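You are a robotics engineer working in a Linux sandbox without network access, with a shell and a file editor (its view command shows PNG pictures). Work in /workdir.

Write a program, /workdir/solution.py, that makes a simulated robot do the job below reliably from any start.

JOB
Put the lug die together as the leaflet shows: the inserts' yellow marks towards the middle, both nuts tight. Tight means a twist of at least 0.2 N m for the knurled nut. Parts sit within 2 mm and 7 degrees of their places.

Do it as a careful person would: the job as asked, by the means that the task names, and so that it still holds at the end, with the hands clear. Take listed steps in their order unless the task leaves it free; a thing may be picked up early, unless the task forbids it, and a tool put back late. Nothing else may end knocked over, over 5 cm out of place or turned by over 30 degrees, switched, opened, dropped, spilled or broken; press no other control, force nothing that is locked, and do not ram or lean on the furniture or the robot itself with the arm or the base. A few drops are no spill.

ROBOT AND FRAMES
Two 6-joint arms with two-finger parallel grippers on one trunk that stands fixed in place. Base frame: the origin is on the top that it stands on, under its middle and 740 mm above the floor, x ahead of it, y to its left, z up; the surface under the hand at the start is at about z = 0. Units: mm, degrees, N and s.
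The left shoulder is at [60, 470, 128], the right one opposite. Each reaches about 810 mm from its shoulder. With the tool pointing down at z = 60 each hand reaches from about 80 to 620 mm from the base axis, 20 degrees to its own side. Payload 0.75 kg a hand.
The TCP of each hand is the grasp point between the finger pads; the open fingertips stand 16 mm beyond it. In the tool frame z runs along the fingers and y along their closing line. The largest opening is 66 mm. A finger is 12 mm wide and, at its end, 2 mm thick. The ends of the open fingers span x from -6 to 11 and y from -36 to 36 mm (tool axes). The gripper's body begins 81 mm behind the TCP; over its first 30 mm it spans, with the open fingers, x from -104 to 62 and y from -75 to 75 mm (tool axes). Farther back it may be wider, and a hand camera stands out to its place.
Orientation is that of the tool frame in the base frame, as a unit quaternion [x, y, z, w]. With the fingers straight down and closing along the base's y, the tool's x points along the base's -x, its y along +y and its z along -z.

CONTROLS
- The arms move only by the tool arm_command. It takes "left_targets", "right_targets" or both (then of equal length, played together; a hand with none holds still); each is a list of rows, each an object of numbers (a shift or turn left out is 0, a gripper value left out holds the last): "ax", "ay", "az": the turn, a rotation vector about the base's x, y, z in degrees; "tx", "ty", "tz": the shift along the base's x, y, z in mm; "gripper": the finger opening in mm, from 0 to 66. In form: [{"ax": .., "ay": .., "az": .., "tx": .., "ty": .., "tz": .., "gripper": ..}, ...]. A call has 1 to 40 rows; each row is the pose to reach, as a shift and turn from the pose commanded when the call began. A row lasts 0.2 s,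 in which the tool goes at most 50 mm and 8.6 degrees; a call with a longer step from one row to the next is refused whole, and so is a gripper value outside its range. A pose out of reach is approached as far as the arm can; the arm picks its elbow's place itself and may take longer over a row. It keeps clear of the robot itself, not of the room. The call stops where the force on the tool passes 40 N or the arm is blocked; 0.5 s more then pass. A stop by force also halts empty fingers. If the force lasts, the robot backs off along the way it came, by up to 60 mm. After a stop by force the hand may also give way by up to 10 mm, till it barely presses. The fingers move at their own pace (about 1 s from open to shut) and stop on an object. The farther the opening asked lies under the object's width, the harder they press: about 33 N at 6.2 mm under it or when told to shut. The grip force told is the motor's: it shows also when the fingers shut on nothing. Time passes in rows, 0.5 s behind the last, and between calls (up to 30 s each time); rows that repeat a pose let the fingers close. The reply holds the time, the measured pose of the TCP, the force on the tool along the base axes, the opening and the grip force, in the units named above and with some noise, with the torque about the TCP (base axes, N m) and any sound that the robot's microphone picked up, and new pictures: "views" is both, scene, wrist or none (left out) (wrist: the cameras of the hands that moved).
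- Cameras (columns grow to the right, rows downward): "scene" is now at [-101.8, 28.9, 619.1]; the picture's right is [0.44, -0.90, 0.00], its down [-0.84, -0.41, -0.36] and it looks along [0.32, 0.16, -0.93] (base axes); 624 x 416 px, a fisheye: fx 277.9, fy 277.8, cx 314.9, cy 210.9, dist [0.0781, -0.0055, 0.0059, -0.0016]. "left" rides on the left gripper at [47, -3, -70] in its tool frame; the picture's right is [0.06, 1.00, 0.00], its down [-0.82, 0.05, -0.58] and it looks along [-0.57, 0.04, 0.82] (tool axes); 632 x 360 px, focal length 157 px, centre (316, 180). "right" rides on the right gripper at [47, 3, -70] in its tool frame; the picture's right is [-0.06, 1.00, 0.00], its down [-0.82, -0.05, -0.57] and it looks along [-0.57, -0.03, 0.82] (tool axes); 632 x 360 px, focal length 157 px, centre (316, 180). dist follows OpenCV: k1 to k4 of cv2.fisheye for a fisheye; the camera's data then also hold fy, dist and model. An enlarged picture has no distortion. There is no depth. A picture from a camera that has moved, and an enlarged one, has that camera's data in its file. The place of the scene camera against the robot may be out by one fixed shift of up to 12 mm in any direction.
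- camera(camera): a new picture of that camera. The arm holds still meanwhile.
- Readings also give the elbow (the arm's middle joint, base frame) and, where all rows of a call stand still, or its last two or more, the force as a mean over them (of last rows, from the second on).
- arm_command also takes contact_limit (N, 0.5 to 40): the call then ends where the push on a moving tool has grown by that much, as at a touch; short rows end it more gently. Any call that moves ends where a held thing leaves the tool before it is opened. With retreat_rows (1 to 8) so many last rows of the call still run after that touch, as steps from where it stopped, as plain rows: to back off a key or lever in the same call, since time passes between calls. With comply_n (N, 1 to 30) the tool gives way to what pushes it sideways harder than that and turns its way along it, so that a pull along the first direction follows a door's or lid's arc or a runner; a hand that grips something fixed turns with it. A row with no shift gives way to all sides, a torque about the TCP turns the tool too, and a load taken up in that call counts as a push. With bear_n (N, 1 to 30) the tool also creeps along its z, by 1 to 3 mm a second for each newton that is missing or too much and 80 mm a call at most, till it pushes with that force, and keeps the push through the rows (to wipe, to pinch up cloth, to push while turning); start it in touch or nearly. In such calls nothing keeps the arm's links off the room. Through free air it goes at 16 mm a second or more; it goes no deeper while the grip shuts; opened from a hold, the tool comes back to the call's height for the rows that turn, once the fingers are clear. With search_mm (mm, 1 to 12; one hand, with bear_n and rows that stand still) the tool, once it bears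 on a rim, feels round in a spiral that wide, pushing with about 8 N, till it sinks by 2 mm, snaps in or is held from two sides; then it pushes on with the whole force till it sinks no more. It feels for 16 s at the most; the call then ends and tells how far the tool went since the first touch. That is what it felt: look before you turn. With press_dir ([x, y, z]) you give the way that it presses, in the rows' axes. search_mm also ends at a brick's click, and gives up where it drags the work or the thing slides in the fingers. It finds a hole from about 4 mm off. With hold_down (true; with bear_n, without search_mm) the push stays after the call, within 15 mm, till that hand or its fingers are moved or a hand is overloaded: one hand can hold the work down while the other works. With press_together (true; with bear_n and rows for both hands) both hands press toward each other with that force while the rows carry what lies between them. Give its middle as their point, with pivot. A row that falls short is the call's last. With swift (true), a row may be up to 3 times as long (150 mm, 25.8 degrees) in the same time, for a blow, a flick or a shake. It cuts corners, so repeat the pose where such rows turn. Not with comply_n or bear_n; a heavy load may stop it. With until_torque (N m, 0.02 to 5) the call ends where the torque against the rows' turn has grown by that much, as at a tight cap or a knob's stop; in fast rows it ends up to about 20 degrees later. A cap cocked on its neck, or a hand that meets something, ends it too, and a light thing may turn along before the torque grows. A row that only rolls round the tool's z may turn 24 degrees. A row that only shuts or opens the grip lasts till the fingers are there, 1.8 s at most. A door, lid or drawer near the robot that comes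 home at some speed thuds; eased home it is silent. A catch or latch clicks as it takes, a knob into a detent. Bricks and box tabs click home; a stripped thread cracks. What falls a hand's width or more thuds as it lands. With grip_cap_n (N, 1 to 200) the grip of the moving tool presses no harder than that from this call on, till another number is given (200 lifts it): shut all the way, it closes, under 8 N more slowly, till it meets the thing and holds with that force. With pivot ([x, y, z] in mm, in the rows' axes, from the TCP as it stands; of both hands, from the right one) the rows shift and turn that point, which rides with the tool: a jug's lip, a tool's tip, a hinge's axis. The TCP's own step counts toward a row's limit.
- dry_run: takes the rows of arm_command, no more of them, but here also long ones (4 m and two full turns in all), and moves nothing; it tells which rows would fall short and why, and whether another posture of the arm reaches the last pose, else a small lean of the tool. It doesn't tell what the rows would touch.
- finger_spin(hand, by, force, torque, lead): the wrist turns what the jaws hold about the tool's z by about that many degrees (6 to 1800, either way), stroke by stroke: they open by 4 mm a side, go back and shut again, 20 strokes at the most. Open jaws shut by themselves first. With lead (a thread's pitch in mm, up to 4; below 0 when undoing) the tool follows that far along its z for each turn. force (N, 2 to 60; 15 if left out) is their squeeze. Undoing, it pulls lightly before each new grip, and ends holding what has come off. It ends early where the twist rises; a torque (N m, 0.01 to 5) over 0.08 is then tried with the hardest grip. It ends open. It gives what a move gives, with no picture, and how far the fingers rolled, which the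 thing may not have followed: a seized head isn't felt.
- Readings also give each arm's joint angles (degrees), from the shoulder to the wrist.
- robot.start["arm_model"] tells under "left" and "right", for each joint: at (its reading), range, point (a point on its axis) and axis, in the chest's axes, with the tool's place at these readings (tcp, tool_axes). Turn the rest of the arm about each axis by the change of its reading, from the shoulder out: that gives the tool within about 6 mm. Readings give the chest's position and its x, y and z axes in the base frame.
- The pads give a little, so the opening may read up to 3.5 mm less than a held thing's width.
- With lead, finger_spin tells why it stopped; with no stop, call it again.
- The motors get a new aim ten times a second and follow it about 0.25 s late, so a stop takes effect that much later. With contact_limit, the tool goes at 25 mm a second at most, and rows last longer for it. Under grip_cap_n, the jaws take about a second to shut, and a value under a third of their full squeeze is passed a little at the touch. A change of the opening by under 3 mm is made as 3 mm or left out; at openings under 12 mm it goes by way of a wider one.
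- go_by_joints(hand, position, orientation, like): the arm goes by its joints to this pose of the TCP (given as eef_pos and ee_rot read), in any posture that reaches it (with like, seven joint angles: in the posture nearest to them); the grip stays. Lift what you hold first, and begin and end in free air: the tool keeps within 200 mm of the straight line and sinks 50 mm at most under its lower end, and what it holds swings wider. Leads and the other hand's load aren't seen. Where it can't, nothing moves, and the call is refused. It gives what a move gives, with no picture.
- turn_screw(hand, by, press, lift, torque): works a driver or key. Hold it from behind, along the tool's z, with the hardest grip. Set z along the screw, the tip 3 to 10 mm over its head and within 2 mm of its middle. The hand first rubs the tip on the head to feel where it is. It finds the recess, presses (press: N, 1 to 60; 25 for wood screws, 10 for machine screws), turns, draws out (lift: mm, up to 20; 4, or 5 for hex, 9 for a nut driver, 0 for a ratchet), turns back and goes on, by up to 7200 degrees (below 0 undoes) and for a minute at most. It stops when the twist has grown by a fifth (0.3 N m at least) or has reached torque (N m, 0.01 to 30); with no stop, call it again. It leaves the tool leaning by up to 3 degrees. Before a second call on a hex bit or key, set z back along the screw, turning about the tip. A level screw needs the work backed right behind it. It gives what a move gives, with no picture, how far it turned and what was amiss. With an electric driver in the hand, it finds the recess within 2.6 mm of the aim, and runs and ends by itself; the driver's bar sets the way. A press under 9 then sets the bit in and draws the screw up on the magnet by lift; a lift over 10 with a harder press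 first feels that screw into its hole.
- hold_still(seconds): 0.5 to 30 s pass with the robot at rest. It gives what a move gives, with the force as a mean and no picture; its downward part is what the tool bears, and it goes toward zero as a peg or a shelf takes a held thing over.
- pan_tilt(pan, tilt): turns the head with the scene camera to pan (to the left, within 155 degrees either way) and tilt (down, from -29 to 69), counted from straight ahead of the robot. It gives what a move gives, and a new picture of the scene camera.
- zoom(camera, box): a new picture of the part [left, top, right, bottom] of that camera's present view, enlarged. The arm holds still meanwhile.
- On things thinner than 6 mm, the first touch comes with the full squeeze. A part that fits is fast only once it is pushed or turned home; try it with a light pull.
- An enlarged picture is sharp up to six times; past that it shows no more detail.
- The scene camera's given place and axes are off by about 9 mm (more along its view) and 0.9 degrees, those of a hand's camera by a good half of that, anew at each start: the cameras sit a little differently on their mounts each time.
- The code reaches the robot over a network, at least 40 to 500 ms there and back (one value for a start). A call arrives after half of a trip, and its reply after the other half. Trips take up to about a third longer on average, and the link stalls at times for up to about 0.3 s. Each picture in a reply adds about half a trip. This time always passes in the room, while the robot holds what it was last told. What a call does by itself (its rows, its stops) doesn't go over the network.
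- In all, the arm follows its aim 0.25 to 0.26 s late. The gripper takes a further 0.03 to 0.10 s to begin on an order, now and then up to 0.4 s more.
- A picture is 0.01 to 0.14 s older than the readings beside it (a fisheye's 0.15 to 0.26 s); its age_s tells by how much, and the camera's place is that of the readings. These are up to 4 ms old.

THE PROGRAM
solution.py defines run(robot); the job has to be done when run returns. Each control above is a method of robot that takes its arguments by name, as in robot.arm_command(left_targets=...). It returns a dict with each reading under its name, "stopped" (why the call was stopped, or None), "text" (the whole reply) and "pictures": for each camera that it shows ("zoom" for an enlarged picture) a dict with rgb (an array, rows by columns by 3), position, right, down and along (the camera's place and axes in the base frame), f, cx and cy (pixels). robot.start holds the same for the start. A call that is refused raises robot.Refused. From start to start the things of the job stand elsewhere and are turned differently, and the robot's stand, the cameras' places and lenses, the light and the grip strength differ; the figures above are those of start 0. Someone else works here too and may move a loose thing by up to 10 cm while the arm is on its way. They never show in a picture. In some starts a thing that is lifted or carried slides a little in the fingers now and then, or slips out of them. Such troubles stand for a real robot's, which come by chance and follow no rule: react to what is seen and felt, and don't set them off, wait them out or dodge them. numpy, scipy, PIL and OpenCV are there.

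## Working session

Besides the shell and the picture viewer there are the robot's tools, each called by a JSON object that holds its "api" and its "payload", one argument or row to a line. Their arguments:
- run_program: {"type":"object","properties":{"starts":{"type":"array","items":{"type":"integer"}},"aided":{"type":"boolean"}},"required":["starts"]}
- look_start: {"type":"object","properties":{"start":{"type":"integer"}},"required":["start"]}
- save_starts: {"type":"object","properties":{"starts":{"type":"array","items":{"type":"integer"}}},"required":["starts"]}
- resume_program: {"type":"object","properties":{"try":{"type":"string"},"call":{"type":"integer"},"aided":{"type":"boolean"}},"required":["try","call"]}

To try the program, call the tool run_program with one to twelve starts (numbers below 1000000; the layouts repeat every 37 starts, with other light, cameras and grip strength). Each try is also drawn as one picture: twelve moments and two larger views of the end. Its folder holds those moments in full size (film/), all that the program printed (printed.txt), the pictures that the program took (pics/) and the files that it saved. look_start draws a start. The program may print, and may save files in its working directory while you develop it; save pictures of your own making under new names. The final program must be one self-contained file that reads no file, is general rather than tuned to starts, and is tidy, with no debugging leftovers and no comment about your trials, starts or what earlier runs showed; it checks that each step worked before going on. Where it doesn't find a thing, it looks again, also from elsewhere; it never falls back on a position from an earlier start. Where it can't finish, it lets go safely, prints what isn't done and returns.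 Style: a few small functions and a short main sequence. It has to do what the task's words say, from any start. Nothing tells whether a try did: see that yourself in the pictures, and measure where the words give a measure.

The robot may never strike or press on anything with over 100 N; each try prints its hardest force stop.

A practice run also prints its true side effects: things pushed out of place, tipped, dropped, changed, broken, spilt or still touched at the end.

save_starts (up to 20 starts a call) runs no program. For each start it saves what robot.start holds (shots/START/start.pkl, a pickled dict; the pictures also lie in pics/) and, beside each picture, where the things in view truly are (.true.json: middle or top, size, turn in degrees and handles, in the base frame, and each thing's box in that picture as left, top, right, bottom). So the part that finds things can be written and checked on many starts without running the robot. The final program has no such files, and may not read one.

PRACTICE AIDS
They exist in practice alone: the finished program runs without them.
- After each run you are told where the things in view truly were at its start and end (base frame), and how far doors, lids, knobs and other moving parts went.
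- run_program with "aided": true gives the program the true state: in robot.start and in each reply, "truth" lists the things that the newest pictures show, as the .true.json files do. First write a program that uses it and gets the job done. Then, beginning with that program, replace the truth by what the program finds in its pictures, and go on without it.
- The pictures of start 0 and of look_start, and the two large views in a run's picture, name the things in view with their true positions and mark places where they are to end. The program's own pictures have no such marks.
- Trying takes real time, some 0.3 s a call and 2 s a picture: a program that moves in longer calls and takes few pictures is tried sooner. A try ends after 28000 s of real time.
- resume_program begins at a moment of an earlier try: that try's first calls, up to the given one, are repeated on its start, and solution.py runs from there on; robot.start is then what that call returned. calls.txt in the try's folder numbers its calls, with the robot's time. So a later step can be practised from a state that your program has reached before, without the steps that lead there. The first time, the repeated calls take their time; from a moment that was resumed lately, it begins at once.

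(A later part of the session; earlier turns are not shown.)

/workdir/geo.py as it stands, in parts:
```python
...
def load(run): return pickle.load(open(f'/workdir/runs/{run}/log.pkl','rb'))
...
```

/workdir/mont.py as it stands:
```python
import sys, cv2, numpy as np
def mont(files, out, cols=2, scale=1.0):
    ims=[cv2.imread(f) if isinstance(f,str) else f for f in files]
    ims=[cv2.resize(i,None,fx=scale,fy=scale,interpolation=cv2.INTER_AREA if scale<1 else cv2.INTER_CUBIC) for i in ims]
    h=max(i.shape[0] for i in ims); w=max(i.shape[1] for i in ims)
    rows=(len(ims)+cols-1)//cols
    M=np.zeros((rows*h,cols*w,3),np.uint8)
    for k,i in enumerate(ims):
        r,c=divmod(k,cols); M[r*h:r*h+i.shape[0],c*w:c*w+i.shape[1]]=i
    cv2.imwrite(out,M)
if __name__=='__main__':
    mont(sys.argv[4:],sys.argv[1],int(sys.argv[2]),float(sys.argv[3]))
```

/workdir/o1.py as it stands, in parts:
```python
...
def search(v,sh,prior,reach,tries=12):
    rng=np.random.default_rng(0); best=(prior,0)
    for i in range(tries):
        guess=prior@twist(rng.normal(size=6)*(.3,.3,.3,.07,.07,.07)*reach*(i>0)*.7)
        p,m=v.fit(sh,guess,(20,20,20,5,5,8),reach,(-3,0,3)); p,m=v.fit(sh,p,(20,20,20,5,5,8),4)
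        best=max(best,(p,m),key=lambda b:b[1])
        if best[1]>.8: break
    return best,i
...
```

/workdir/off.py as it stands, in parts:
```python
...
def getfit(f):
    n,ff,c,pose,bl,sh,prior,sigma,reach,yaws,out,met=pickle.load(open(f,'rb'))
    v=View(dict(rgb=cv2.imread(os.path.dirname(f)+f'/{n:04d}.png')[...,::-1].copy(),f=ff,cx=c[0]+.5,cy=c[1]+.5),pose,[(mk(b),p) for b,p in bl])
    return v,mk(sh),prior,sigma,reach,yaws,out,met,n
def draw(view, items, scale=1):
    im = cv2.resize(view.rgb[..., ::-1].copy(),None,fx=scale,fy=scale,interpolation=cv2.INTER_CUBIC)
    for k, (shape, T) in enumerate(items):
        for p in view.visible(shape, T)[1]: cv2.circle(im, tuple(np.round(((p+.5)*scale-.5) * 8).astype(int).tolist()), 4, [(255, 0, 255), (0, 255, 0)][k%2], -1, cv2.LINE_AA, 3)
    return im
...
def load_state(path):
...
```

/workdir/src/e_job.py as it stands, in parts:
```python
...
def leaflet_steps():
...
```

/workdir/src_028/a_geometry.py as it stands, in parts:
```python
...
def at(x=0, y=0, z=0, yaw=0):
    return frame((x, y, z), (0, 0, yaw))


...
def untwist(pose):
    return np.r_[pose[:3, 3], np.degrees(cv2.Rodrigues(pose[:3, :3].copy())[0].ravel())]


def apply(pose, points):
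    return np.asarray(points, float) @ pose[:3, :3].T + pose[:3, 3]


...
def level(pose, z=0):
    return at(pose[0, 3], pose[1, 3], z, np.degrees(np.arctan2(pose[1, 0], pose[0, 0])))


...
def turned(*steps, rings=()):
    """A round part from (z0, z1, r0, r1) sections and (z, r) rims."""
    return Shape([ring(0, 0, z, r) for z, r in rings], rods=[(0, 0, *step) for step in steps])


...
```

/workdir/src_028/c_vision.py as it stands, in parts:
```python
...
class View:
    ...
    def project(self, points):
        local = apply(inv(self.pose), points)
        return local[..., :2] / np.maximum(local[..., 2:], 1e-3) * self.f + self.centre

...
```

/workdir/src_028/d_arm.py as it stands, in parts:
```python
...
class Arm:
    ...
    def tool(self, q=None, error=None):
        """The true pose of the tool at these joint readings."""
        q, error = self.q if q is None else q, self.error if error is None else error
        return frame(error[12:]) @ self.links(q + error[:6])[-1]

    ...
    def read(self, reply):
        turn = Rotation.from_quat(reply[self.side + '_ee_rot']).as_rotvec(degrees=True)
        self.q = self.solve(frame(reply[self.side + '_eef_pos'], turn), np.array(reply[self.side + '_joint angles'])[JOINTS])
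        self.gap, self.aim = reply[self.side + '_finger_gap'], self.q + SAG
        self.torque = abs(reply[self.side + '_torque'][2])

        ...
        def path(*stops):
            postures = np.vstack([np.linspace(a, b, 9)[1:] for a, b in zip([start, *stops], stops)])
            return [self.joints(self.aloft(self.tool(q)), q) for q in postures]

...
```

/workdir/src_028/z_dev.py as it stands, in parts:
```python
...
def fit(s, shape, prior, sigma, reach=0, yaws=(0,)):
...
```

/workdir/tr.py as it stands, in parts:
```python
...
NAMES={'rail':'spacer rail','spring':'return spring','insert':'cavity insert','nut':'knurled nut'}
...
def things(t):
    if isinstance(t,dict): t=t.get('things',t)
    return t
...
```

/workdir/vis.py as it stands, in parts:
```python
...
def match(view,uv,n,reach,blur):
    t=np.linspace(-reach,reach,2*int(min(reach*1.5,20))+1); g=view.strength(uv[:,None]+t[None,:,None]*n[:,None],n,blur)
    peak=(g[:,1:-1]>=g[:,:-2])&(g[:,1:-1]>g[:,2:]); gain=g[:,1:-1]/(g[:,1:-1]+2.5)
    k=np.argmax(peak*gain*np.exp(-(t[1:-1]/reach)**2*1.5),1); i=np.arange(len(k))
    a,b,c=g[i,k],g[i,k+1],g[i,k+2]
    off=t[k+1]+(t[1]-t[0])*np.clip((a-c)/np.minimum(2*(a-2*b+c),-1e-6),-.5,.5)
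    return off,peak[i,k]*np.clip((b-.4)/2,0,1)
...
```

```bash
cd /workdir
cat > fz.py <<'E'
from tr import *
def sinks(run):
    L=open(f'runs/{run}/dev.txt').read().split('\n'); log={n:(name,k,o) for n,name,k,o in pickle.load(open(f'runs/{run}/log.pkl','rb'))}
    name=None
    for l in L:
        m=re.search(r'STEP (\d+) (.*) real',l)
        if m: name=m[2]
        m=re.match(r'\[(\d+)\]   sink (\S+) in (\d+).*gate (.*)',l)
        if m:
            n,c=int(m[1]),int(m[3]); 
            if not c: continue
            side='left' if 'left_targets' in log[n][1] else 'right'
            z=np.array([log[i][2][side+'_eef_pos'][2] for i in range(n-c+1,n+1)]); F=[log[i][2][side+'_wrist_force'][2] for i in range(n-c+1,n+1)]
            yield name,n,side,z-z[-1]+float(m[2]),F,log[n][2][side+'_gripper_force']>5
if __name__=='__main__':
    rise={s.name:s.rise for s in leaflet_steps()}
    for run in sys.argv[2:]:
        for name,n,side,h,F,loaded in sinks(run):
            if loaded and re.search(sys.argv[1],name): print(run[9:],n,side[0],name[:8],' '.join('%.0f:%.0f'%(a-rise[name],b) for a,b in zip(h,F)))
E
python3 fz.py 'washer|core|cone|ejector pin' 028_start{0,2,8,9,19} | cut -c1-190 | awk '{k=$1" "$4; if (c[k]++<3) print}'
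```

```text
0 371 r ejector  9:2 7:3 5:2 4:3 2:3 1:3 -1:1 -3:-0 -5:1
0 409 r ejector  14:3 8:3 5:4 2:2 2:2 1:3 0:4 0:4 -0:4 -3:4 -4:3 -6:4
0 444 r ejector  13:3 9:3 5:4 3:4 1:4 0:5 -0:4 -2:3 -3:3 -5:4
0 823 r sprue co 10:-1 10:3 7:4 3:4 2:4 0:3 -0:4 -0:4 -2:4 -2:3 -5:5 -9:1
0 855 r core pin 18:2 11:3 7:4 6:15 5:13 5:17 -1:6 -3:5 -3:17
0 879 r core pin 13:2 8:4 5:9 5:9 4:4 2:4 1:3 -0:4 -1:3 -1:4 -3:3 -4:14 -4:18 -5:19
0 900 r core pin 14:3 11:2 6:4 3:4 1:1 0:3 -1:2 -2:1 -4:4 -5:12 -5:17
0 1056 r washer 16:4 9:4 6:4 3:4 2:3 1:5 1:3 -1:4 -2:2 -2:3 -6:4 -10:4 -13:3
0 1100 r washer 17:4 11:4 5:4 4:10 3:10 3:12 2:13 2:11 1:10 1:12 1:14 0:17 -1:19 -2:18 -2:14 -2:16 -11:17 -11:18 -11:21 -11:22 -11:24
0 1123 r washer 13:4 9:4 7:4 5:3 2:4 1:3 0:6 -1:2 -2:4 -6:5 -10:7 -10:15 -10:20
2 309 r ejector  15:3 8:4 6:4 3:4 2:4 1:4 0:4 -1:4 -3:5 -6:-0
2 348 r ejector  8:0 8:2 7:3 4:2 2:3 2:3 2:3 -1:3 -1:3 -2:3 -2:4 -3:4 -4:3 -6:4
2 385 r ejector  12:2 9:3 5:3 5:3 2:3 2:4 2:3 1:4 0:5 -2:1 -4:4 -6:4
2 753 r sprue co 11:3 8:3 6:4 2:3 2:3 1:4 0:4 -0:4 -1:4 -1:4 -3:6 -4:3 -7:4 -9:3
2 785 r core pin 9:2 8:2 2:2 1:3 1:2 1:0 1:2 0:2
2 789 r core pin -2:2 -2:3 -3:4
2 791 r core pin -7:2
2 882 r washer 15:3 12:3 7:4 3:5 0:4 -1:2 -1:2 -2:3 -3:4 -9:2 -10:6 -11:7 -12:11
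2 918 r washer 14:4 9:4 6:5 3:3 2:4 -0:3 -1:4 -2:4 -2:4 -3:5 -6:4 -10:5 -12:4
8 343 r ejector  11:0 8:2 7:4 2:4 1:4 0:4 -1:3 -2:3 -2:3 -4:5 -5:11
8 376 r ejector  14:1 12:4 4:4 4:4 1:2 1:4 0:13 0:14 0:12
8 396 r ejector  21:2 16:4 8:4 4:4 2:4 1:4 0:8 0:11 0:12 0:10
8 960 r sprue co 12:3 7:3 5:4 3:4 1:2 1:0 1:7 1:9 1:10
8 963 r sprue co -3:4 -8:4
8 995 r core pin 15:4 9:5 5:5 3:4 2:6 2:10 2:10 2:12 2:15
8 1013 r core pin 12:4 8:3 3:3 3:3 2:2 2:2 2:1 2:3
8 1033 r core pin 14:3 11:3 8:5 4:4 1:4 0:4 0:9 0:8 0:10 0:13
8 1100 r washer 12:3 8:4 3:3 2:4 -1:4 -2:3 -2:2 -2:2 -2:2
8 1121 r washer 19:4 11:4 4:4 3:3 3:-1 2:1 2:1 0:2 0:2 -3:-3 -3:4
8 1125 r washer -8:5 -11:4 -12:5
9 391 r ejector  10:2 6:3 4:4 3:3 0:3 -0:4 -0:3 -1:2 -1:2
9 396 r ejector  -4:2 -4:1 -4:3 -5:2
9 433 r ejector  14:3 9:3 4:3 2:3 2:3 1:1 1:3 0:6 0:7 -1:4 -3:5 -5:4
9 787 r sprue co 7:1 5:3 1:2 1:1 1:0 1:-0 1:-0
9 811 r sprue co 14:2 9:2 6:3 4:4 1:4 0:3 0:4 -0:4 -1:3 -3:4 -5:4 -7:5 -7:3 -8:4
9 849 r core pin 8:2 5:3 3:2 3:2 2:3 1:3 -1:2 -2:3 -2:2 -2:3 -4:3 -5:3 -6:3 -6:4 -7:4
9 886 r core pin 10:2 8:3 7:2 5:4 4:3 2:3 1:3 0:2 0:3 -2:2 -2:3 -2:3 -5:4 -8:4
9 926 r washer 11:2 11:3 6:3 3:3 3:2 3:4 2:4 1:3 1:4 -1:3 -1:4 -2:4 -2:2 -2:4 -6:4 -10:4 -12:3
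9 962 r washer 16:3 9:5 6:4 4:4 2:4 1:4 -1:2 -2:3 -3:5 -5:4 -10:4 -12:4
19 409 r ejector  12:1 10:2 5:5 2:3 1:5 1:6 -2:4 -3:4 -5:5
19 444 r ejector  12:3 8:4 5:3 3:3 1:3 1:4 -1:3 -2:3 -4:3 -5:4
19 479 r ejector  12:5 7:4 4:2 2:5 1:4 1:5 1:8 -1:4 -3:4 -5:6
19 899 r sprue co 12:3 6:3 4:3 2:3 1:4 -1:3 -1:4 -3:2 -7:4 -8:3
19 930 r core pin 14:3 9:5 5:4 1:5 0:4 -1:3 -2:3 -6:3 -8:4
19 965 r core pin 9:2 6:3 6:3 3:1 2:3 1:4 -0:4 -1:3 -1:4 -3:6 -6:5 -8:4
19 1004 r washer 13:3 8:3 5:4 3:4 3:8 3:9 2:8 1:8 1:10 0:11 -0:13 -1:13 -1:14 -2:13 -4:16 -6:19 -13:20
19 1042 r washer 13:4 8:2 4:1 4:4 3:11 3:11 1:12 1:12 -0:13 -2:11 -2:16 -4:17 -11:7 -11:13 -11:13 -12:16
```

```bash
cd /workdir && cat > w1.py <<'E'
from off import *
fs=[]
for run in ['028_start%d'%s for s in (0,2,8,9,19)]:
    L=open(f'runs/{run}/dev.txt').read().split('\n'); on=False
    for l in L:
        if 'PUT washer' in l: on=True
        if on and '  hold' in l:
            n=int(l[1:l.index(']')]); fs.append(glob.glob(f'runs/{run}/fits/{n:04d}_*_hold.pkl')[0]); on=False
fs=[f for f in fs if not ('start0' in f and int(os.path.basename(f)[:4])>1100)]
for f in fs:
    v,sh,prior,sigma,_,_,out,met,n=getfit(f); row=[]
    for R_,r_ in ((8.5,4.3),(8.65,4.3),(8.8,4.3),(8.8,4.5),(8.95,4.4)):
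        s=turned((0,2,R_,R_),rings=[(2,R_),(2,r_)])
        best=max((v.fit(s,prior@at(z=z),(1.5,.7,2,.3,1,.4)) for z in (-2,0,2)),key=lambda x:x[1])
        d=untwist(inv(prior)@best[0]); row.append('%.2f (%.1f %.1f %.1f)'%(best[1],d[0],d[2],d[4]))
    print(f[9:27],*row)
E
python3 w1.py
```

```text
start0/fits/1041_1 0.84 (-1.9 2.7 -0.4) 0.84 (-1.3 1.6 -0.3) 0.83 (-0.7 0.6 -0.2) 0.83 (-0.3 -0.0 -0.3) 0.83 (0.2 -1.0 -0.3)
start0/fits/1077_1 0.81 (-2.1 3.3 -0.3) 0.81 (-1.5 2.3 -0.3) 0.81 (-0.9 1.3 -0.2) 0.79 (-0.8 1.0 -0.1) 0.81 (-0.1 -0.1 -0.1)
start2/fits/0867_1 1.00 (-2.0 2.1 -0.2) 1.00 (-1.1 1.3 -0.1) 1.00 (-0.3 0.4 -0.0) 1.00 (-0.2 0.3 0.0) 1.00 (0.6 -0.5 0.1)
start2/fits/0903_1 0.87 (-2.2 2.3 -0.9) 0.87 (-1.8 1.5 -0.5) 0.87 (-1.1 0.3 -0.6) 0.85 (-1.1 0.2 -0.5) 0.88 (-0.5 -0.8 -0.5)
start8/fits/1089_2 0.92 (-1.3 1.8 -0.4) 0.92 (-0.6 0.6 -0.4) 0.91 (-0.0 -0.3 -0.1) 0.92 (0.1 -0.6 -0.1) 0.91 (0.8 -1.7 -0.1)
start8/fits/1146_2 0.86 (-2.2 2.7 -0.5) 0.86 (-1.3 1.3 -0.6) 0.87 (-0.7 0.3 -0.5) 0.87 (-0.4 -0.2 -0.4) 0.86 (0.1 -1.0 -0.4)
start9/fits/0907_1 0.80 (-0.5 4.1 -0.3) 0.82 (-0.3 2.9 -0.2) 0.87 (-0.0 1.6 -0.3) 0.76 (-0.0 1.7 -0.2) 0.86 (0.2 0.4 -0.2)
start9/fits/0948_1 0.81 (-1.8 3.1 -0.3) 0.83 (-1.3 2.1 -0.2) 0.87 (-0.8 1.1 -0.2) 0.85 (-0.8 1.0 0.0) 0.86 (-0.3 -0.1 -0.1)
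start19/fits/0985_ 0.88 (-1.9 3.2 -0.5) 0.88 (-1.0 1.7 -0.6) 0.87 (-0.6 0.9 -0.3) 0.88 (-0.3 0.5 -0.4) 0.87 (0.2 -0.5 -0.3)
start19/fits/1024_ 0.87 (-2.1 3.0 -0.7) 0.87 (-1.6 2.2 -0.3) 0.87 (-0.8 1.0 -0.5) 0.86 (-0.8 1.0 -0.1) 0.87 (-0.2 -0.0 -0.1)
```

```bash
cd /workdir && cat > hs.py <<'E'
import re,sys,collections
D=collections.defaultdict(list)
for run in sys.argv[2:]:
    on=None
    for l in open(f'runs/{run}/dev.txt'):
        m=re.search(r'PICK (\w+) (.*?) \[.*lean (\S+)',l)
        if m: on=(m[2],m[1][0],m[3])
        m=re.match(r'\[(\d+)\]   hold \d+ met (\S+) best (\S+) (SLID)? *\[(.*)\] gap (\S+)',l)
        if m and on:
            v=[float(x) for x in m[5].split()]
            D[on[0]].append('%s:%s %s%s %s/%s%s(%.1f %.1f %.1f %.0f)'%(run.split('start')[1],m[1],on[1],on[2],m[2][2:],m[3][2:],'S' if m[4] else '',v[0],v[1],v[2],v[4])); on=None
for k,v in D.items():
    if re.search(sys.argv[1],k): print(k); print('  '+' | '.join(v))
E
python3 hs.py . 028_start{0,2,5,8,9,19}
```

```text
rail
  0:118 l0 88/90(-0.0 -0.1 0.4 0) | 0:175 r0 93/94(-0.0 -0.2 -0.1 -0) | 2:141 l0 83/88(-0.5 -0.3 0.8 -0) | 2:191 l30 96/97(-0.2 -0.4 0.9 0) | 5:117 l0 84/86(0.6 0.0 0.2 -0) | 5:170 l15 83/87(0.0 -0.1 0.7 0) | 8:121 l0 90/92(0.0 -0.2 0.3 -0) | 8:175 l30 94/95(0.0 -0.3 0.3 0) | 9:113 l0 95/97(-0.0 0.0 0.5 -0) | 9:207 l15 87/94(1.0 0.1 0.3 0) | 19:122 r30 97/97(0.4 -0.0 0.9 -1) | 19:244 r0 60/96S(0.2 0.1 -3.3 -0)
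ejector plate
  0:228 l0 88/93(0.4 0.0 -0.8 -0) | 0:316 r0 97/97(-0.2 0.0 -0.1 0) | 2:246 l0 97/98(0.1 -0.2 -0.4 -1) | 5:378 l0 98/98(0.2 -0.0 -0.3 -1) | 8:284 l0 98/98(0.1 -0.2 -0.2 -0) | 9:331 l0 97/98(0.1 -0.0 0.1 -0) | 19:354 r0 95/95(0.2 0.1 -0.3 -0)
ejector pin
  0:360 r0 62/65(0.5 0.1 -0.1 -0) | 0:395 r0 68/68(0.7 -0.0 -0.1 -0) | 0:432 r0 70/71(0.8 -0.1 -0.1 -1) | 0:467 r0 62/66(0.8 0.1 -0.1 -0) | 2:297 r0 57/59(0.6 -0.2 -0.1 -0) | 2:332 r0 65/65(0.9 -0.2 -0.2 -2) | 2:371 r0 62/63(0.5 -0.2 -0.1 -0) | 2:409 r0 61/63(0.7 -0.3 -0.1 -1) | 5:428 r0 66/69(0.6 -0.2 -0.1 -0) | 5:466 r0 67/69(0.6 -0.2 -0.1 -0) | 5:504 r0 65/65(0.7 -0.2 -0.1 -0) | 5:539 r0 59/68(0.7 -0.2 -0.2 -1) | 8:330 r0 62/64(1.3 -0.0 0.0 -2) | 8:365 r0 63/69(0.7 -0.0 -0.1 -0) | 8:481 r0 68/72(0.6 0.0 -0.1 -1) | 8:520 r0 69/73(2.0 -0.0 -0.0 -2) | 9:380 r0 66/67(0.9 -0.3 -0.0 -0) | 9:419 r-15 69/73(-0.1 -0.3 -0.1 0) | 9:456 r0 72/72(0.5 -0.3 -0.1 -0) | 9:496 r0 67/67(0.7 -0.3 -0.1 -1) | 19:398 r0 75/85(0.3 0.2 0.0 -0) | 19:432 r0 75/82(0.2 0.2 0.0 -0) | 19:467 r0 76/85(-0.6 0.5 -0.1 -0) | 19:502 r0 71/82(0.5 0.2 0.0 -0)
spring
  0:503 r0 93/94(-0.2 -0.1 -0.2 -0) | 0:537 r0 96/98(0.1 -0.1 0.1 -0) | 2:445 r0 94/95(0.1 -0.2 0.0 -0) | 2:481 r0 81/89(-0.4 -0.3 -0.4 -1) | 5:575 l0 94/94(-0.0 -0.0 -0.3 -1) | 5:610 r15 67/74(0.7 -0.2 -0.2 -0) | 8:555 r0 89/91(-0.4 0.0 0.2 -0) | 8:593 l-30 98/98(0.6 -0.2 -0.1 0) | 9:534 r0 85/94(-0.0 -0.4 -0.1 -0) | 9:570 r0 85/90(1.4 -0.6 0.3 -0) | 19:536 r-15 92/97(0.2 0.1 0.1 0) | 19:571 r15 83/88(0.4 0.4 0.5 1)
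holder plate
  0:576 r0 94/96(0.1 -0.1 -0.1 0) | 2:550 r15 81/84(0.1 -0.2 -0.2 -0) | 8:632 r0 82/88(-0.3 0.0 -0.1 -0) | 9:606 r15 85/91(0.2 -0.3 0.1 -1) | 19:628 r15 91/93(0.4 0.1 0.1 -1)
runner block
  0:649 l15 91/91(-0.2 -0.2 -0.2 0) | 2:598 l15 94/94(-0.1 -0.3 0.5 -0) | 8:826 l0 93/93(0.1 -0.2 0.0 0) | 9:655 l0 90/91(0.3 -0.0 0.0 0) | 19:738 r0 91/91(0.1 0.1 0.1 1)
insert
  0:688 l-30 83/83(-0.1 0.1 0.3 -0) | 0:767 l0 86/86(0.2 -0.1 -0.4 0) | 2:635 r0 84/89(0.4 -0.4 -0.1 1) | 2:692 l15 81/84(0.1 -0.4 0.7 0) | 8:860 l-15 87/87(0.4 0.1 0.6 -1) | 8:902 l0 83/85(-0.3 -0.3 -0.2 1) | 9:694 l-15 90/90(-0.8 -0.2 -0.3 -1) | 9:736 l0 88/88(0.5 0.1 0.2 -0) | 19:774 r30 86/91(0.9 -0.0 -0.2 -1) | 19:849 r-15 87/89(-0.0 -0.3 -0.9 -0)
sprue cone
  0:809 r0 93/94(0.1 -0.1 0.1 0) | 2:737 r0 88/90(0.1 -0.2 0.1 0) | 8:949 r0 86/93(-0.0 -0.0 0.0 -0) | 9:778 r0 95/99(0.1 -0.1 0.0 0) | 19:887 r0 79/80(0.3 -0.1 0.1 0)
core pin
  0:844 r0 49/71S(2.7 0.5 4.2 -10) | 0:980 r0 48/81S(2.9 0.4 2.3 -9) | 2:775 r0 60/71S(1.6 -0.3 -2.4 1) | 2:813 r0 50/63S(1.3 -0.3 -2.5 1) | 8:984 r0 60/63(-0.2 -0.5 -0.1 -0) | 8:1054 r0 43/56S(1.1 -0.1 -1.9 -0) | 9:832 r0 51/56(0.8 -0.2 -0.1 -0) | 9:870 r15 59/64(0.8 -0.2 -0.1 -0) | 19:919 r0 77/80(0.2 0.3 -0.1 -0) | 19:951 r0 82/83(0.6 0.4 -0.0 -0)
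washer
  0:1041 r0 71/84S(-1.6 0.1 2.2 -1) | 0:1077 r0 58/84S(-1.9 0.1 2.9 -1) | 2:867 r15 95/00(-0.6 -0.2 0.7 -1) | 2:903 r0 81/88(-1.2 -0.2 0.6 -2) | 8:1089 r0 88/92(-0.4 -0.0 0.3 -1) | 8:1146 r0 75/86(-0.8 -0.0 0.5 -1) | 9:907 r-15 58/82S(-0.2 -0.1 3.1 -5) | 9:948 r0 67/85S(-1.2 -0.2 1.8 -3) | 19:985 r0 72/88S(-1.4 0.6 2.4 -2) | 19:1024 r0 60/87S(-1.6 0.5 2.4 -2)
nut
  2:939 r15 90/92(0.1 -0.3 0.2 0) | 2:977 r0 87/89(-0.2 -0.3 -0.0 0) | 8:1181 r15 90/96(0.3 -0.0 0.1 0) | 8:1238 r0 95/95(0.1 0.0 -0.1 0) | 9:984 r15 89/92(-0.0 -0.3 0.4 -0) | 9:1021 r0 89/89(0.2 -0.3 0.2 -0) | 19:1064 r0 92/93(0.1 0.1 0.3 0) | 19:1101 r0 86/88(0.1 0.1 0.1 -0)
```

```bash
cd /workdir && python3 - <<'E'
from off import *
ims=[]
for run,n in (('0',844),('0',980),('2',775),('8',984),('19',951),('9',832),('0',360),('19',398)):
    f=glob.glob(f'runs/028_start{run}/fits/{n:04d}_*_hold.pkl')[0]
    v,sh,prior,sigma,_,_,out,met,n=getfit(f)
    im=draw(v,[(sh,out),(sh,prior)],2); c=v.project(apply(prior,(0,0,12 if n>700 else 22)))*2
    x,y=c.astype(int); ims.append(cv2.copyMakeBorder(im,400,400,400,400,0)[y+400-320:y+400+320,x+400-160:x+400+160])
mont(ims,'v/a.png',4,1)
E
```

```text
(no output)
```

View /workdir/v/a.png

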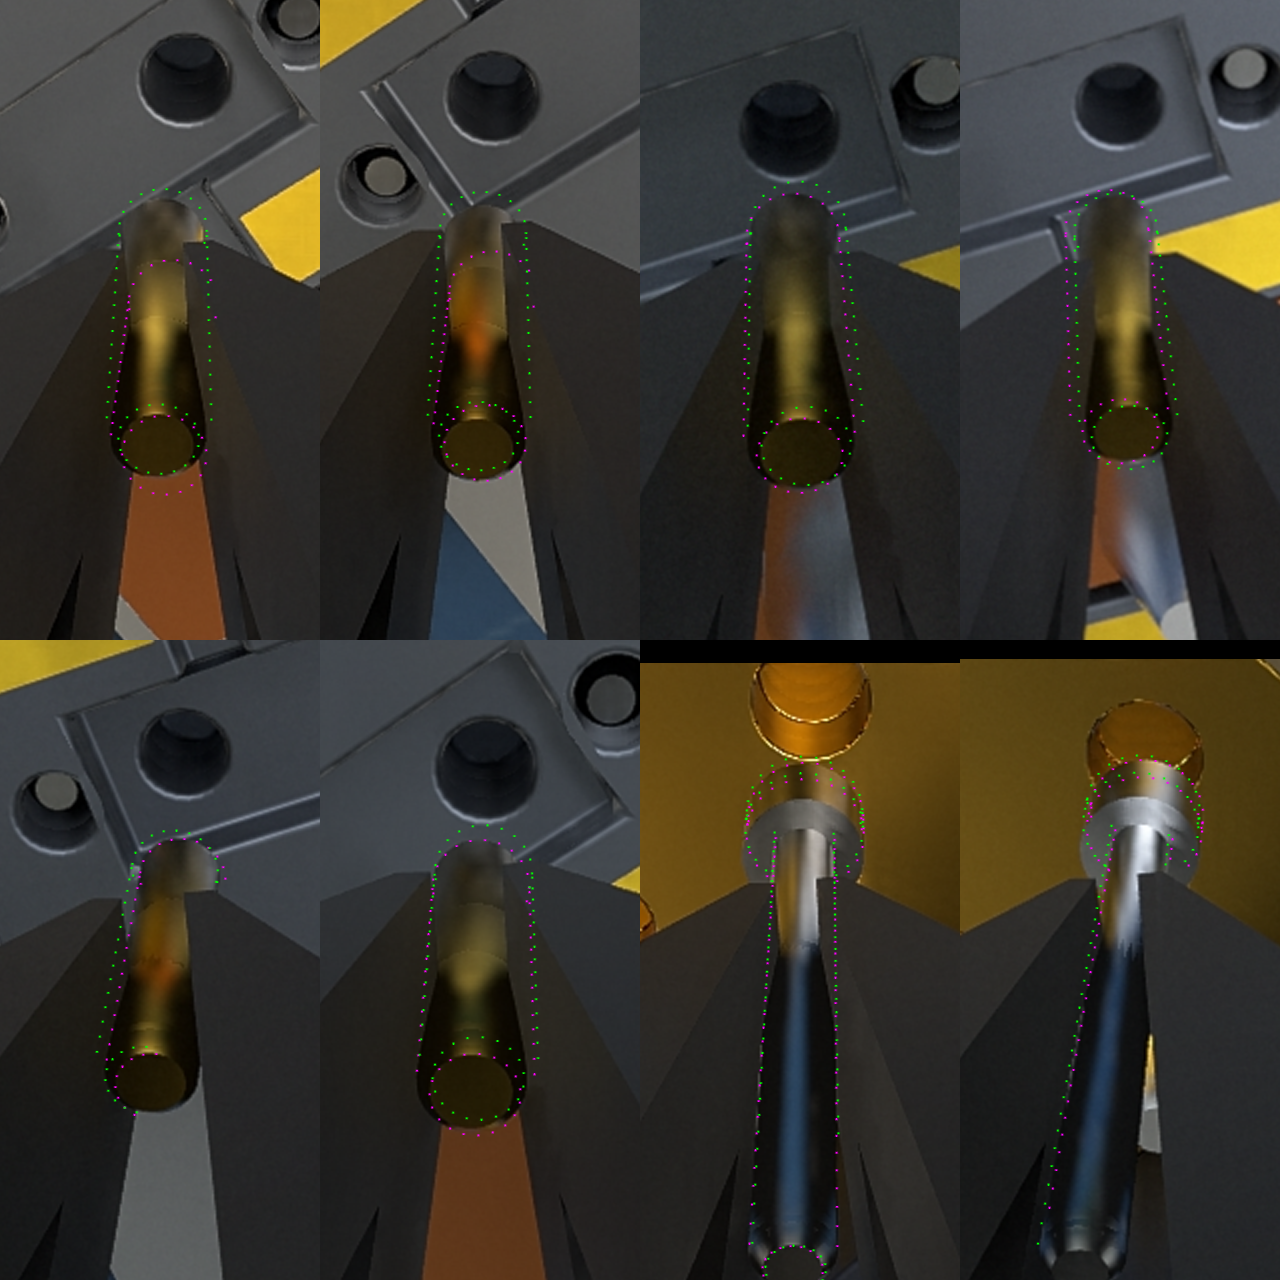

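```bash
cd /workdir && cat > hz.py <<'E'
from tr import *
import collections
HALF={'ejector pin':25.5,'core pin':12,'washer':1,'sprue cone':15,'nut':11,'rail':17,'ejector plate':5,'holder plate':7,'runner block':8,'insert':8,'spring':11.5}
out=collections.defaultdict(list); sizes={}
for run in sys.argv[1:]:
    cell=load_state(sorted(glob.glob(f'runs/{run}/state*.pkl'))[-1])[0]
    log={n:(name,k,o) for n,name,k,o in pickle.load(open(f'runs/{run}/log.pkl','rb'))}; on=None
    for l in open(f'runs/{run}/dev.txt'):
        m=re.search(r'\[(\d+)\] PICK (\w+) (.*?) \[.*lean (\S+)',l)
        if m: on=(m[3],m[2])
        m=re.match(r'\[(\d+)\]   hold ',l)
        if m and on:
            n=int(m[1]); arm=cell.arms[on[1]=='right']; v,sh,prior,*_=getfit(glob.glob(f'runs/{run}/fits/{n:04d}_*_hold.pkl')[0])
            arm.read(log[n-1][2]); held=inv(arm.tool())@prior; d=[]
            for i in range(n-3,n+9):
                if 'truth' not in log[i][2] or log[i][0]!='arm_command': continue
                arm.read(log[i][2]); p=apply(arm.tool()@held,(0,0,HALF[on[0]]))
                c=[t for t in things(log[i][2]['truth']) if t['name']==NAMES.get(on[0],on[0]) and norm(np.array(t['centre'])-p)<8]
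                if c: d.append(np.array(c[0]['centre'])-p); sizes[on[0]]=c[0]['size']
            if len(d)>3: out[on[0]].append('%s%s %.1f'%(run.split('start')[1],on[1][0],np.mean(d,0)[2]))
            on=None
for k,v in out.items(): print(k,sizes[k],' | '.join(v))
E
python3 hz.py 028_start{0,2,5,8,9,19}
```

```text
rail [22.0, 56.0, 34.0] 0l 2.1 | 0r 0.7 | 2l 1.5 | 2l 1.8 | 5l 1.4 | 5l 1.7 | 8l 0.9 | 8l 0.7 | 9l 1.4 | 9l 1.0 | 19r 1.1 | 19r -1.9
ejector plate [100.0, 50.0, 10.0] 0l -0.2 | 0r -0.0 | 2l 0.7 | 5l 0.1 | 8l -0.1 | 9l 0.3 | 19r -0.1
ejector pin [8.0, 8.0, 51.0] 0r -0.0 | 0r -0.2 | 0r -0.3 | 0r -1.0 | 2r 0.3 | 2r -0.3 | 2r 0.0 | 2r -0.8 | 5r -0.0 | 5r 0.5 | 5r 0.1 | 5r -0.5 | 8r -0.8 | 8r 0.4 | 8r 0.0 | 8r -0.1 | 9r 0.5 | 9r -0.1 | 9r 0.2 | 9r -0.3 | 19r -0.2 | 19r -0.2 | 19r -0.3 | 19r -0.6
spring [12.0, 12.0, 23.0] 0r -1.9 | 0r -1.7 | 2r -1.1 | 2r -2.4 | 5l -1.7 | 5r -2.2 | 8r 0.0 | 8l -0.3 | 9r -1.1 | 9r 1.0 | 19r -1.3 | 19r -1.3
holder plate [150.0, 54.0, 14.0] 0r -0.3 | 2r -0.0 | 8r 0.3 | 9r 0.2 | 19r -0.1
runner block [20.0, 41.0, 16.0] 0l 1.0 | 2l 0.9 | 8l 0.3 | 9l 0.2 | 19r 0.2
insert [32.0, 41.0, 16.0] 0l 1.6 | 0l 1.0 | 2r 0.9 | 2l 1.5 | 8l 1.5 | 8l 0.6 | 9l 0.5 | 9l 0.9 | 19r 0.3 | 19r -0.5
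sprue cone [12.0, 12.0, 30.0] 0r 0.4 | 2r 0.5 | 8r 1.1 | 9r 0.4 | 19r 1.3
core pin [5.0, 5.0, 24.0] 0r -0.7 | 0r 0.0 | 2r -0.3 | 2r 0.2 | 8r -0.3 | 8r 0.3 | 9r 0.0 | 9r 0.5 | 19r 0.1 | 19r -0.9
washer [18.0, 17.0, 2.0] 0r -1.3 | 0r -0.4 | 8r -1.1 | 8r -0.9 | 19r -1.1
nut [28.0, 26.0, 22.0] 8r 0.8 | 8r 0.2
```

```bash
cd /workdir && cat > bias.py <<'E'
from tr import *
import collections
HALF={'ejector pin':25.5,'core pin':12,'washer':1,'sprue cone':15,'nut':11,'rail':17,'ejector plate':5,'holder plate':7,'runner block':8,'insert':8,'spring':11.5}
out=collections.defaultdict(list); seats=leaflet_steps()
for run in sys.argv[1:]:
    cell=load_state(sorted(glob.glob(f'runs/{run}/state*.pkl'))[-1])[0]
    log={n:(name,k,o) for n,name,k,o in pickle.load(open(f'runs/{run}/log.pkl','rb'))}; hold=None
    for l in open(f'runs/{run}/dev.txt'):
        m=re.search(r'STEP (\d+)',l)
        if m: seat=seats[min(int(m[1]),19)]
        m=re.match(r'\[(\d+)\]   hold ',l)
        if m: hold=int(m[1])
        m=re.match(r'\[(\d+)\]   sink \S+ in (\d+) \[(.*?)\]',l)
        if m and hold and int(m[2]):
            n,c=int(m[1]),int(m[2]); arm=cell.arms['right_targets' in log[n][1]]
            v,sh,prior,_,_,_,got,*_=getfit(glob.glob(f'runs/{run}/fits/{hold:04d}_*_hold.pkl')[0])
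            zb=getfit(sorted(glob.glob(f'runs/{run}/fits/{hold+1:04d}_*_locate.pkl'))[0])[6]
            arm.read(log[hold-1][2]); held=inv(arm.tool())@got; held0=inv(arm.tool())@prior; hold=None
            arm.read(log[n][2]); goal=(arm.tool()@held)[:3,3]-np.array(m[3].split(),float)[:3]; d=[]
            for i in range(n-c+1,n+1):
                if 'truth' not in log[i][2]: continue
                arm.read(log[i][2]); T=arm.tool(); th=things(log[i][2]['truth'])
                if (T@held)[2,3]-goal[2]<seat.rise+1.5: break
                p=apply(T@held,(0,0,HALF[seat.name]))
                me=[t for t in th if t['name']==NAMES.get(seat.name,seat.name) and norm(np.array(t['centre'])-p)<8]
                g=seat.guide; gn=NAMES.get(g.name,g.name) if g else 'die base'; rel=(inv(g.place)@seat.place if g else seat.place)[:3,3]
                holes=[apply(at(*t['centre'][:2],0,t['yaw']+f),rel) for t in th if t['name']==gn for f in (0,180)]
                if not me or not holes: continue
                h=min(holes,key=lambda h:norm(h[:2]-goal[:2]))
                if norm(h[:2]-goal[:2])>5: continue
                e=(np.array(me[0]['centre'])-h)[:2]-(p-goal)[:2]; ux=T[:2,0]/norm(T[:2,0])
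                sh=((T@held)[:2,3]-(T@held0)[:2,3])@ux
                d.append((e@ux,e@(-ux[1],ux[0]),me[0]['centre'][2]-p[2],zb[2,3],sh))
            if d: out[seat.name].append(np.mean(d,0))
for k,v in out.items(): v=np.array(v); print('%-14s'%k,len(v),'mean ex ey dz zb holdshift',v.mean(0),'sd',v.std(0))
E
python3 bias.py 028_start{0,2,5,8,9,19} 027_start4
```

```text
Traceback (most recent call last):
  File "/workdir/bias.py", line 6, in <module>
    cell=load_state(sorted(glob.glob(f'runs/{run}/state*.pkl'))[-1])[0]
                    ~~~~~~~~~~~~~~~~~~~~~~~~~~~~~~~~~~~~~~~~~~~^^^^
IndexError: list index out of range
```

```bash
cd /workdir && python3 bias.py 028_start{0,2,5,8,9,19}
```

```text
rail           24 mean ex ey dz zb holdshift [ 0.95  0.02  0.9  -0.46 -0.03] sd [0.51 0.65 0.35 0.43 0.32]
ejector plate  7 mean ex ey dz zb holdshift [ 0.35 -0.03  0.43 -0.1  -0.12] sd [0.4  0.48 0.38 0.38 0.17]
ejector pin    28 mean ex ey dz zb holdshift [ 0.17  0.13  0.22  0.05 -0.59] sd [0.55 0.48 0.6  0.45 0.45]
spring         14 mean ex ey dz zb holdshift [-1.1  -0.09 -1.19 -0.27 -0.14] sd [1.11 0.53 0.84 0.3  0.53]
holder plate   11 mean ex ey dz zb holdshift [-0.18 -0.73  0.08 -0.15  0.06] sd [0.6  0.57 0.25 0.78 0.22]
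runner block   5 mean ex ey dz zb holdshift [ 0.36 -0.02  0.59  0.23 -0.06] sd [0.44 0.46 0.34 0.48 0.16]
insert         13 mean ex ey dz zb holdshift [ 0.44 -0.05  0.96  0.24 -0.18] sd [0.41 0.4  0.33 0.58 0.37]
sprue cone     6 mean ex ey dz zb holdshift [ 0.93  0.06  0.68  0.15 -0.1 ] sd [0.66 0.67 0.49 0.53 0.11]
core pin       18 mean ex ey dz zb holdshift [ 0.14  0.13 -0.59  0.07 -0.71] sd [0.77 0.61 2.13 0.58 1.05]
washer         25 mean ex ey dz zb holdshift [-1.35  0.35 -1.17  0.5   0.36] sd [1.33 0.37 0.91 0.65 0.7 ]
nut            3 mean ex ey dz zb holdshift [ 0.26  0.23  0.74  0.02 -0.16] sd [0.46 0.44 0.21 0.08 0.12]
```

```bash
cd /workdir && cat > sl.py <<'E'
from tr import *
for run in sys.argv[1:]:
    st=sorted(glob.glob(f'runs/{run}/state*.pkl'))
    if not st or not os.path.exists(f'runs/{run}/log.pkl'): continue
    cell=load_state(st[-1])[0]
    log={n:(name,k,o) for n,name,k,o in pickle.load(open(f'runs/{run}/log.pkl','rb'))}; on=None; start=None
    for l in open(f'runs/{run}/dev.txt'):
        m=re.search(r'\[(\d+)\] PICK (\w+) (.*?) \[',l)
        if m: on=(m[3],m[2]); start=None
        m=re.match(r'\[(\d+)\]   grip 0 ',l)
        if m and on and start is None: start=int(m[1])
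        m=re.match(r'\[(\d+)\](   hold | TROUBLE|   sink)',l)
        if m and on and start:
            arm=cell.arms[on[1]=='right']; rel=[]
            for i in range(start,int(m[1])+1):
                if i not in log or 'truth' not in log[i][2]: continue
                arm.read(log[i][2]); T=arm.tool()
                c=[(norm(apply(inv(T),t['centre'])-(3,0,12)),t) for t in things(log[i][2]['truth']) if t['name']==NAMES.get(on[0],on[0])]
                if c:
                    d,t=min(c,key=lambda x:x[0]); rel.append((i,*apply(inv(T),t['centre']).round(1),t['tilt'],round((t['yaw']-untwist(level(T))[5])%180)))
            r=np.array(rel)
            if len(r)>1 and (np.ptp(r[:,1:4],axis=0).max()>2.2 or np.ptp(r[:,4])>2.5):
                keep=[0]+[k for k in range(1,len(r)) if np.abs(r[k,1:5]-r[k-1,1:5]).max()>1.6]
                print(run,on[0],start,*['%d(%.0f %.0f %.0f t%d y%d)'%tuple(r[k]) for k in keep[:4]],'TROUBLE' if 'TROU' in l else '')
            on=None
E
python3 sl.py 028_start{0,2,5,8,9,19} 024_start{0,1,2,3,5,6,7,8,9,10,12,19} 2>&1 | tail -50
```

```text
Traceback (most recent call last):
  File "/workdir/sl.py", line 17, in <module>
    arm.read(log[i][2]); T=arm.tool()
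    ~~~~~~~~^^^^^^^^^^^
  File "<string>", line 88, in read
KeyError: 'left_ee_rot'
```

```bash
cd /workdir && sed -i "s/if i not in log or 'truth' not in log\[i\]\[2\]: continue/if i not in log or 'truth' not in log[i][2] or log[i][0]!='arm_command': continue/" sl.py && python3 sl.py 028_start{0,2,5,8,9,19} 024_start{0,1,2,3,5,6,7,8,9,10,12,19} 2>&1 | tail -50
```

```text
024_start7 rail 188 188(6 -4 14 t0 y1) 191(3 2 13 t0 y1) 
024_start7 ejector plate 226 226(8 -5 12 t0 y0) 229(4 2 12 t0 y1) 
024_start7 ejector pin 301 301(-1 -1 13 t0 y30) 304(0 1 13 t1 y30) 
024_start7 ejector pin 334 334(0 -2 14 t0 y31) 337(4 2 14 t1 y31) 
024_start7 ejector pin 364 364(-3 1 15 t0 y61) 367(4 1 15 t1 y61) 
024_start7 spring 397 397(1 3 20 t1 y139) 400(3 -3 20 t1 y139) 
024_start7 spring 433 433(7 -1 17 t0 y147) 436(3 2 19 t0 y147) 
024_start7 holder plate 465 465(-2 0 10 t0 y1) 466(-2 -0 10 t2 y1) 468(-1 2 9 t5 y1) TROUBLE
024_start8 rail 147 147(4 0 16 t0 y179) 150(4 -1 17 t29 y180) 151(4 0 16 t1 y179) 
024_start8 ejector plate 194 194(4 1 13 t0 y180) 196(3 1 95 t0 y180) TROUBLE
024_start8 ejector plate 231 231(4 1 14 t0 y0) 233(4 -1 119 t0 y2) TROUBLE
024_start8 ejector plate 262 262(5 1 13 t0 y180) 265(3 -0 11 t0 y179) 
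024_start8 ejector pin 296 296(5 3 15 t0 y14) 299(4 -0 14 t0 y15) 
024_start8 ejector pin 329 329(2 3 14 t1 y15) 332(1 0 13 t1 y14) 
024_start8 ejector pin 360 360(5 3 15 t1 y14) 363(4 0 14 t1 y15) 
024_start8 ejector pin 390 390(5 2 13 t0 y15) 393(4 -1 14 t0 y15) 
024_start8 spring 428 428(2 -1 19 t0 y58) 431(2 -0 21 t15 y59) 433(2 -0 20 t10 y59) 434(3 0 20 t4 y58) 
024_start9 rail 133 133(8 -1 14 t0 y1) 136(4 -2 14 t1 y1) 
024_start9 rail 166 166(-0 -2 14 t0 y1) 169(7 -1 14 t0 y1) 170(5 0 13 t0 y2) 
024_start9 ejector plate 197 197(6 -5 12 t0 y1) 200(5 -0 12 t1 y1) 
024_start9 ejector pin 257 257(1 0 15 t0 y16) 260(3 1 14 t1 y16) 
024_start9 spring 376 376(2 2 20 t1 y148) 379(1 -0 17 t1 y148) 
024_start9 holder plate 412 412(2 1 12 t0 y1) 415(3 -0 10 t1 y1) 
024_start9 runner block 452 452(4 -8 17 t0 y0) 455(4 -1 16 t0 y0) 
024_start9 insert 482 482(-1 -1 14 t0 y0) 485(6 -1 14 t0 y1) 
024_start9 insert 523 523(-6 -5 16 t0 y1) 526(6 -5 16 t1 y1) 527(5 -1 16 t0 y1) 
024_start10 rail 105 105(-2 -6 13 t0 y180) 108(-2 -0 13 t1 y180) 
024_start10 rail 139 139(5 3 16 t0 y179) 142(-2 -2 15 t15 y179) 143(7 -5 16 t15 y179) 144(10 2 17 t0 y179) 
024_start10 ejector plate 183 183(-4 -6 12 t0 y179) 186(-3 -1 12 t1 y179) 
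024_start10 ejector pin 219 219(10 -0 14 t0 y29) 222(7 -5 13 t1 y28) 
024_start10 ejector pin 249 249(10 1 15 t0 y29) 252(-0 -6 14 t1 y29) 
024_start10 ejector pin 277 277(10 1 14 t1 y29) 280(8 4 13 t0 y29) 
024_start10 ejector pin 309 309(12 1 16 t0 y28) 312(8 -6 15 t1 y27) 
024_start10 spring 344 344(13 -3 17 t1 y70) 347(9 -1 15 t2 y70) 
024_start10 spring 380 380(15 -2 16 t2 y115) 383(11 1 15 t2 y114) 
024_start10 holder plate 413 413(11 -1 9 t0 y179) 414(11 -1 9 t2 y179) 415(12 -2 9 t4 y179) TROUBLE
024_start12 rail 112 112(-0 0 13 t0 y179) 115(2 1 12 t0 y179) 
024_start12 rail 143 143(2 -7 14 t0 y179) 146(7 -1 13 t1 y179) 
024_start12 ejector plate 176 176(0 -2 12 t0 y179) 179(7 -2 14 t0 y179) 
024_start12 ejector pin 209 209(6 3 14 t0 y179) 212(3 -4 15 t1 y179) 
024_start12 ejector pin 238 238(6 5 14 t0 y179) 241(-0 -2 14 t1 y179) 
024_start12 ejector pin 269 269(6 5 13 t0 y180) 272(6 0 14 t0 y179) 
024_start12 ejector pin 294 294(6 7 14 t0 y180) 297(3 -4 14 t1 y179) 
024_start12 spring 330 330(-1 1 19 t0 y2) 333(5 -3 18 t8 y4) 334(6 -1 18 t1 y3) 
024_start12 spring 364 364(-0 1 20 t0 y22) 367(5 -2 19 t10 y24) 368(7 -0 18 t1 y22) 
024_start12 holder plate 402 402(12 0 12 t0 y179) 403(11 -0 13 t2 y179) 405(10 -2 13 t5 y179) TROUBLE
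024_start19 rail 154 154(6 -2 14 t0 y180) 155(7 -2 51 t0 y0) TROUBLE
024_start19 rail 185 185(6 -2 13 t0 y0) 188(4 -2 11 t0 y180) 
024_start19 ejector plate 259 259(7 -0 13 t0 y0) 262(4 -1 11 t0 y0) 
024_start19 ejector plate 288 288(3 0 17 t0 y0) 291(3 2 17 t15 y1) 292(2 1 16 t2 y0) 
```

```bash
cd /workdir && python3 sl.py 028_start{0,2,5,8,9,19} 2>&1 | cut -c5-150| tail -40
```

```text
start2 insert 687 687(6 -5 19 t0 y180) 690(4 -0 16 t1 y180) 
start2 sprue cone 732 732(7 -1 11 t0 y97) 735(4 0 11 t0 y98) 
start2 washer 862 862(4 3 9 t0 y165) 865(2 -0 9 t1 y165) 
start2 washer 898 898(-97 260 -39 t0 y23) 899(-100 259 -12 t0 y23) 900(-101 260 60 t0 y23) 901(-124 1 61 t0 y154) 
start5 ejector pin 423 423(3 -2 13 t0 y29) 426(3 1 14 t0 y29) 
start5 ejector pin 460 460(3 -2 13 t0 y30) 463(4 -0 13 t0 y30) 
start5 ejector pin 499 499(4 -3 13 t0 y29) 502(3 0 14 t1 y29) 
start5 ejector pin 534 534(1 -2 14 t0 y61) 537(2 0 14 t0 y61) 
start5 spring 605 605(-2 0 21 t1 y112) 608(0 0 23 t1 y112) 
start5 holder plate 676 676(-2 0 14 t0 y179) 677(-2 -0 14 t2 y1) 678(-2 -0 14 t5 y1) TROUBLE
start8 rail 169 169(3 1 16 t0 y179) 172(5 -1 16 t29 y179) 173(4 0 15 t1 y179) 
start8 ejector plate 245 245(5 2 13 t0 y179) 246(5 4 44 t0 y1) TROUBLE
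start8 ejector plate 278 278(5 2 13 t0 y180) 
start8 ejector pin 325 325(4 1 14 t0 y14) 328(3 -0 15 t0 y15) 
start8 ejector pin 360 360(4 1 14 t0 y15) 363(1 -0 13 t1 y15) 
start8 ejector pin 515 515(5 3 15 t0 y15) 518(4 -1 14 t0 y15) 
start8 insert 855 855(3 -0 18 t0 y180) 858(4 -0 16 t0 y0) 
start8 insert 896 896(6 -1 17 t0 y179) 899(3 0 15 t0 y180) 
start8 sprue cone 944 944(3 2 11 t0 y48) 947(4 -1 9 t1 y48) 
start8 core pin 979 979(3 1 18 t0 y179) 982(3 -0 18 t1 y179) 
start8 core pin 1049 1049(4 3 20 t0 y180) 1052(3 -0 18 t0 y179) 
start8 washer 1084 1084(4 0 12 t0 y61) 1087(2 -1 11 t0 y61) 
start8 nut 1176 1176(4 -2 16 t0 y139) 1179(4 -1 16 t1 y140) 
start8 nut 1233 1233(6 1 15 t0 y58) 1236(3 0 15 t0 y58) 
start9 rail 108 108(2 -3 13 t0 y1) 111(6 -2 12 t1 y0) 
start9 rail 202 202(6 -1 14 t0 y1) 205(3 -0 15 t1 y1) 
start9 ejector plate 326 326(5 -4 12 t0 y1) 329(4 -1 11 t1 y1) 
start9 runner block 650 650(5 -6 15 t0 y0) 653(5 -1 15 t1 y0) 
start9 insert 688 688(10 4 17 t0 y1) 691(5 -0 17 t0 y1) 
start9 insert 731 731(7 2 16 t0 y0) 734(5 -1 16 t1 y1) 
start19 rail 117 117(5 -1 17 t0 y0) 120(5 -1 15 t1 y0) 
start19 rail 201 201(5 -3 13 t0 y0) 204(2 -4 10 t0 y180) 
start19 rail 239 239(3 -0 12 t0 y0) 242(3 -1 15 t1 y180) 
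start19 ejector plate 316 316(7 -0 12 t0 y0) 319(-1 1 10 t1 y180) 
start19 spring 530 530(0 -1 19 t1 y3) 533(-0 -1 20 t5 y3) 534(-0 -1 19 t0 y3) 
start19 holder plate 599 599(1 -1 14 t0 y0) 600(1 -1 13 t2 y1) 601(1 -2 13 t5 y0) 602(1 -1 14 t7 y1) TROUBLE
start19 runner block 670 670(3 -6 18 t0 y0) 673(1 -4 15 t1 y0) 
start19 insert 808 808(7 3 15 t0 y1) 811(3 -3 14 t1 y1) 
start19 insert 843 843(6 1 17 t0 y180) 846(6 -1 19 t13 y180) 847(5 -2 18 t2 y179) 
start19 washer 1019 1019(3 -1 12 t1 y59) 
```

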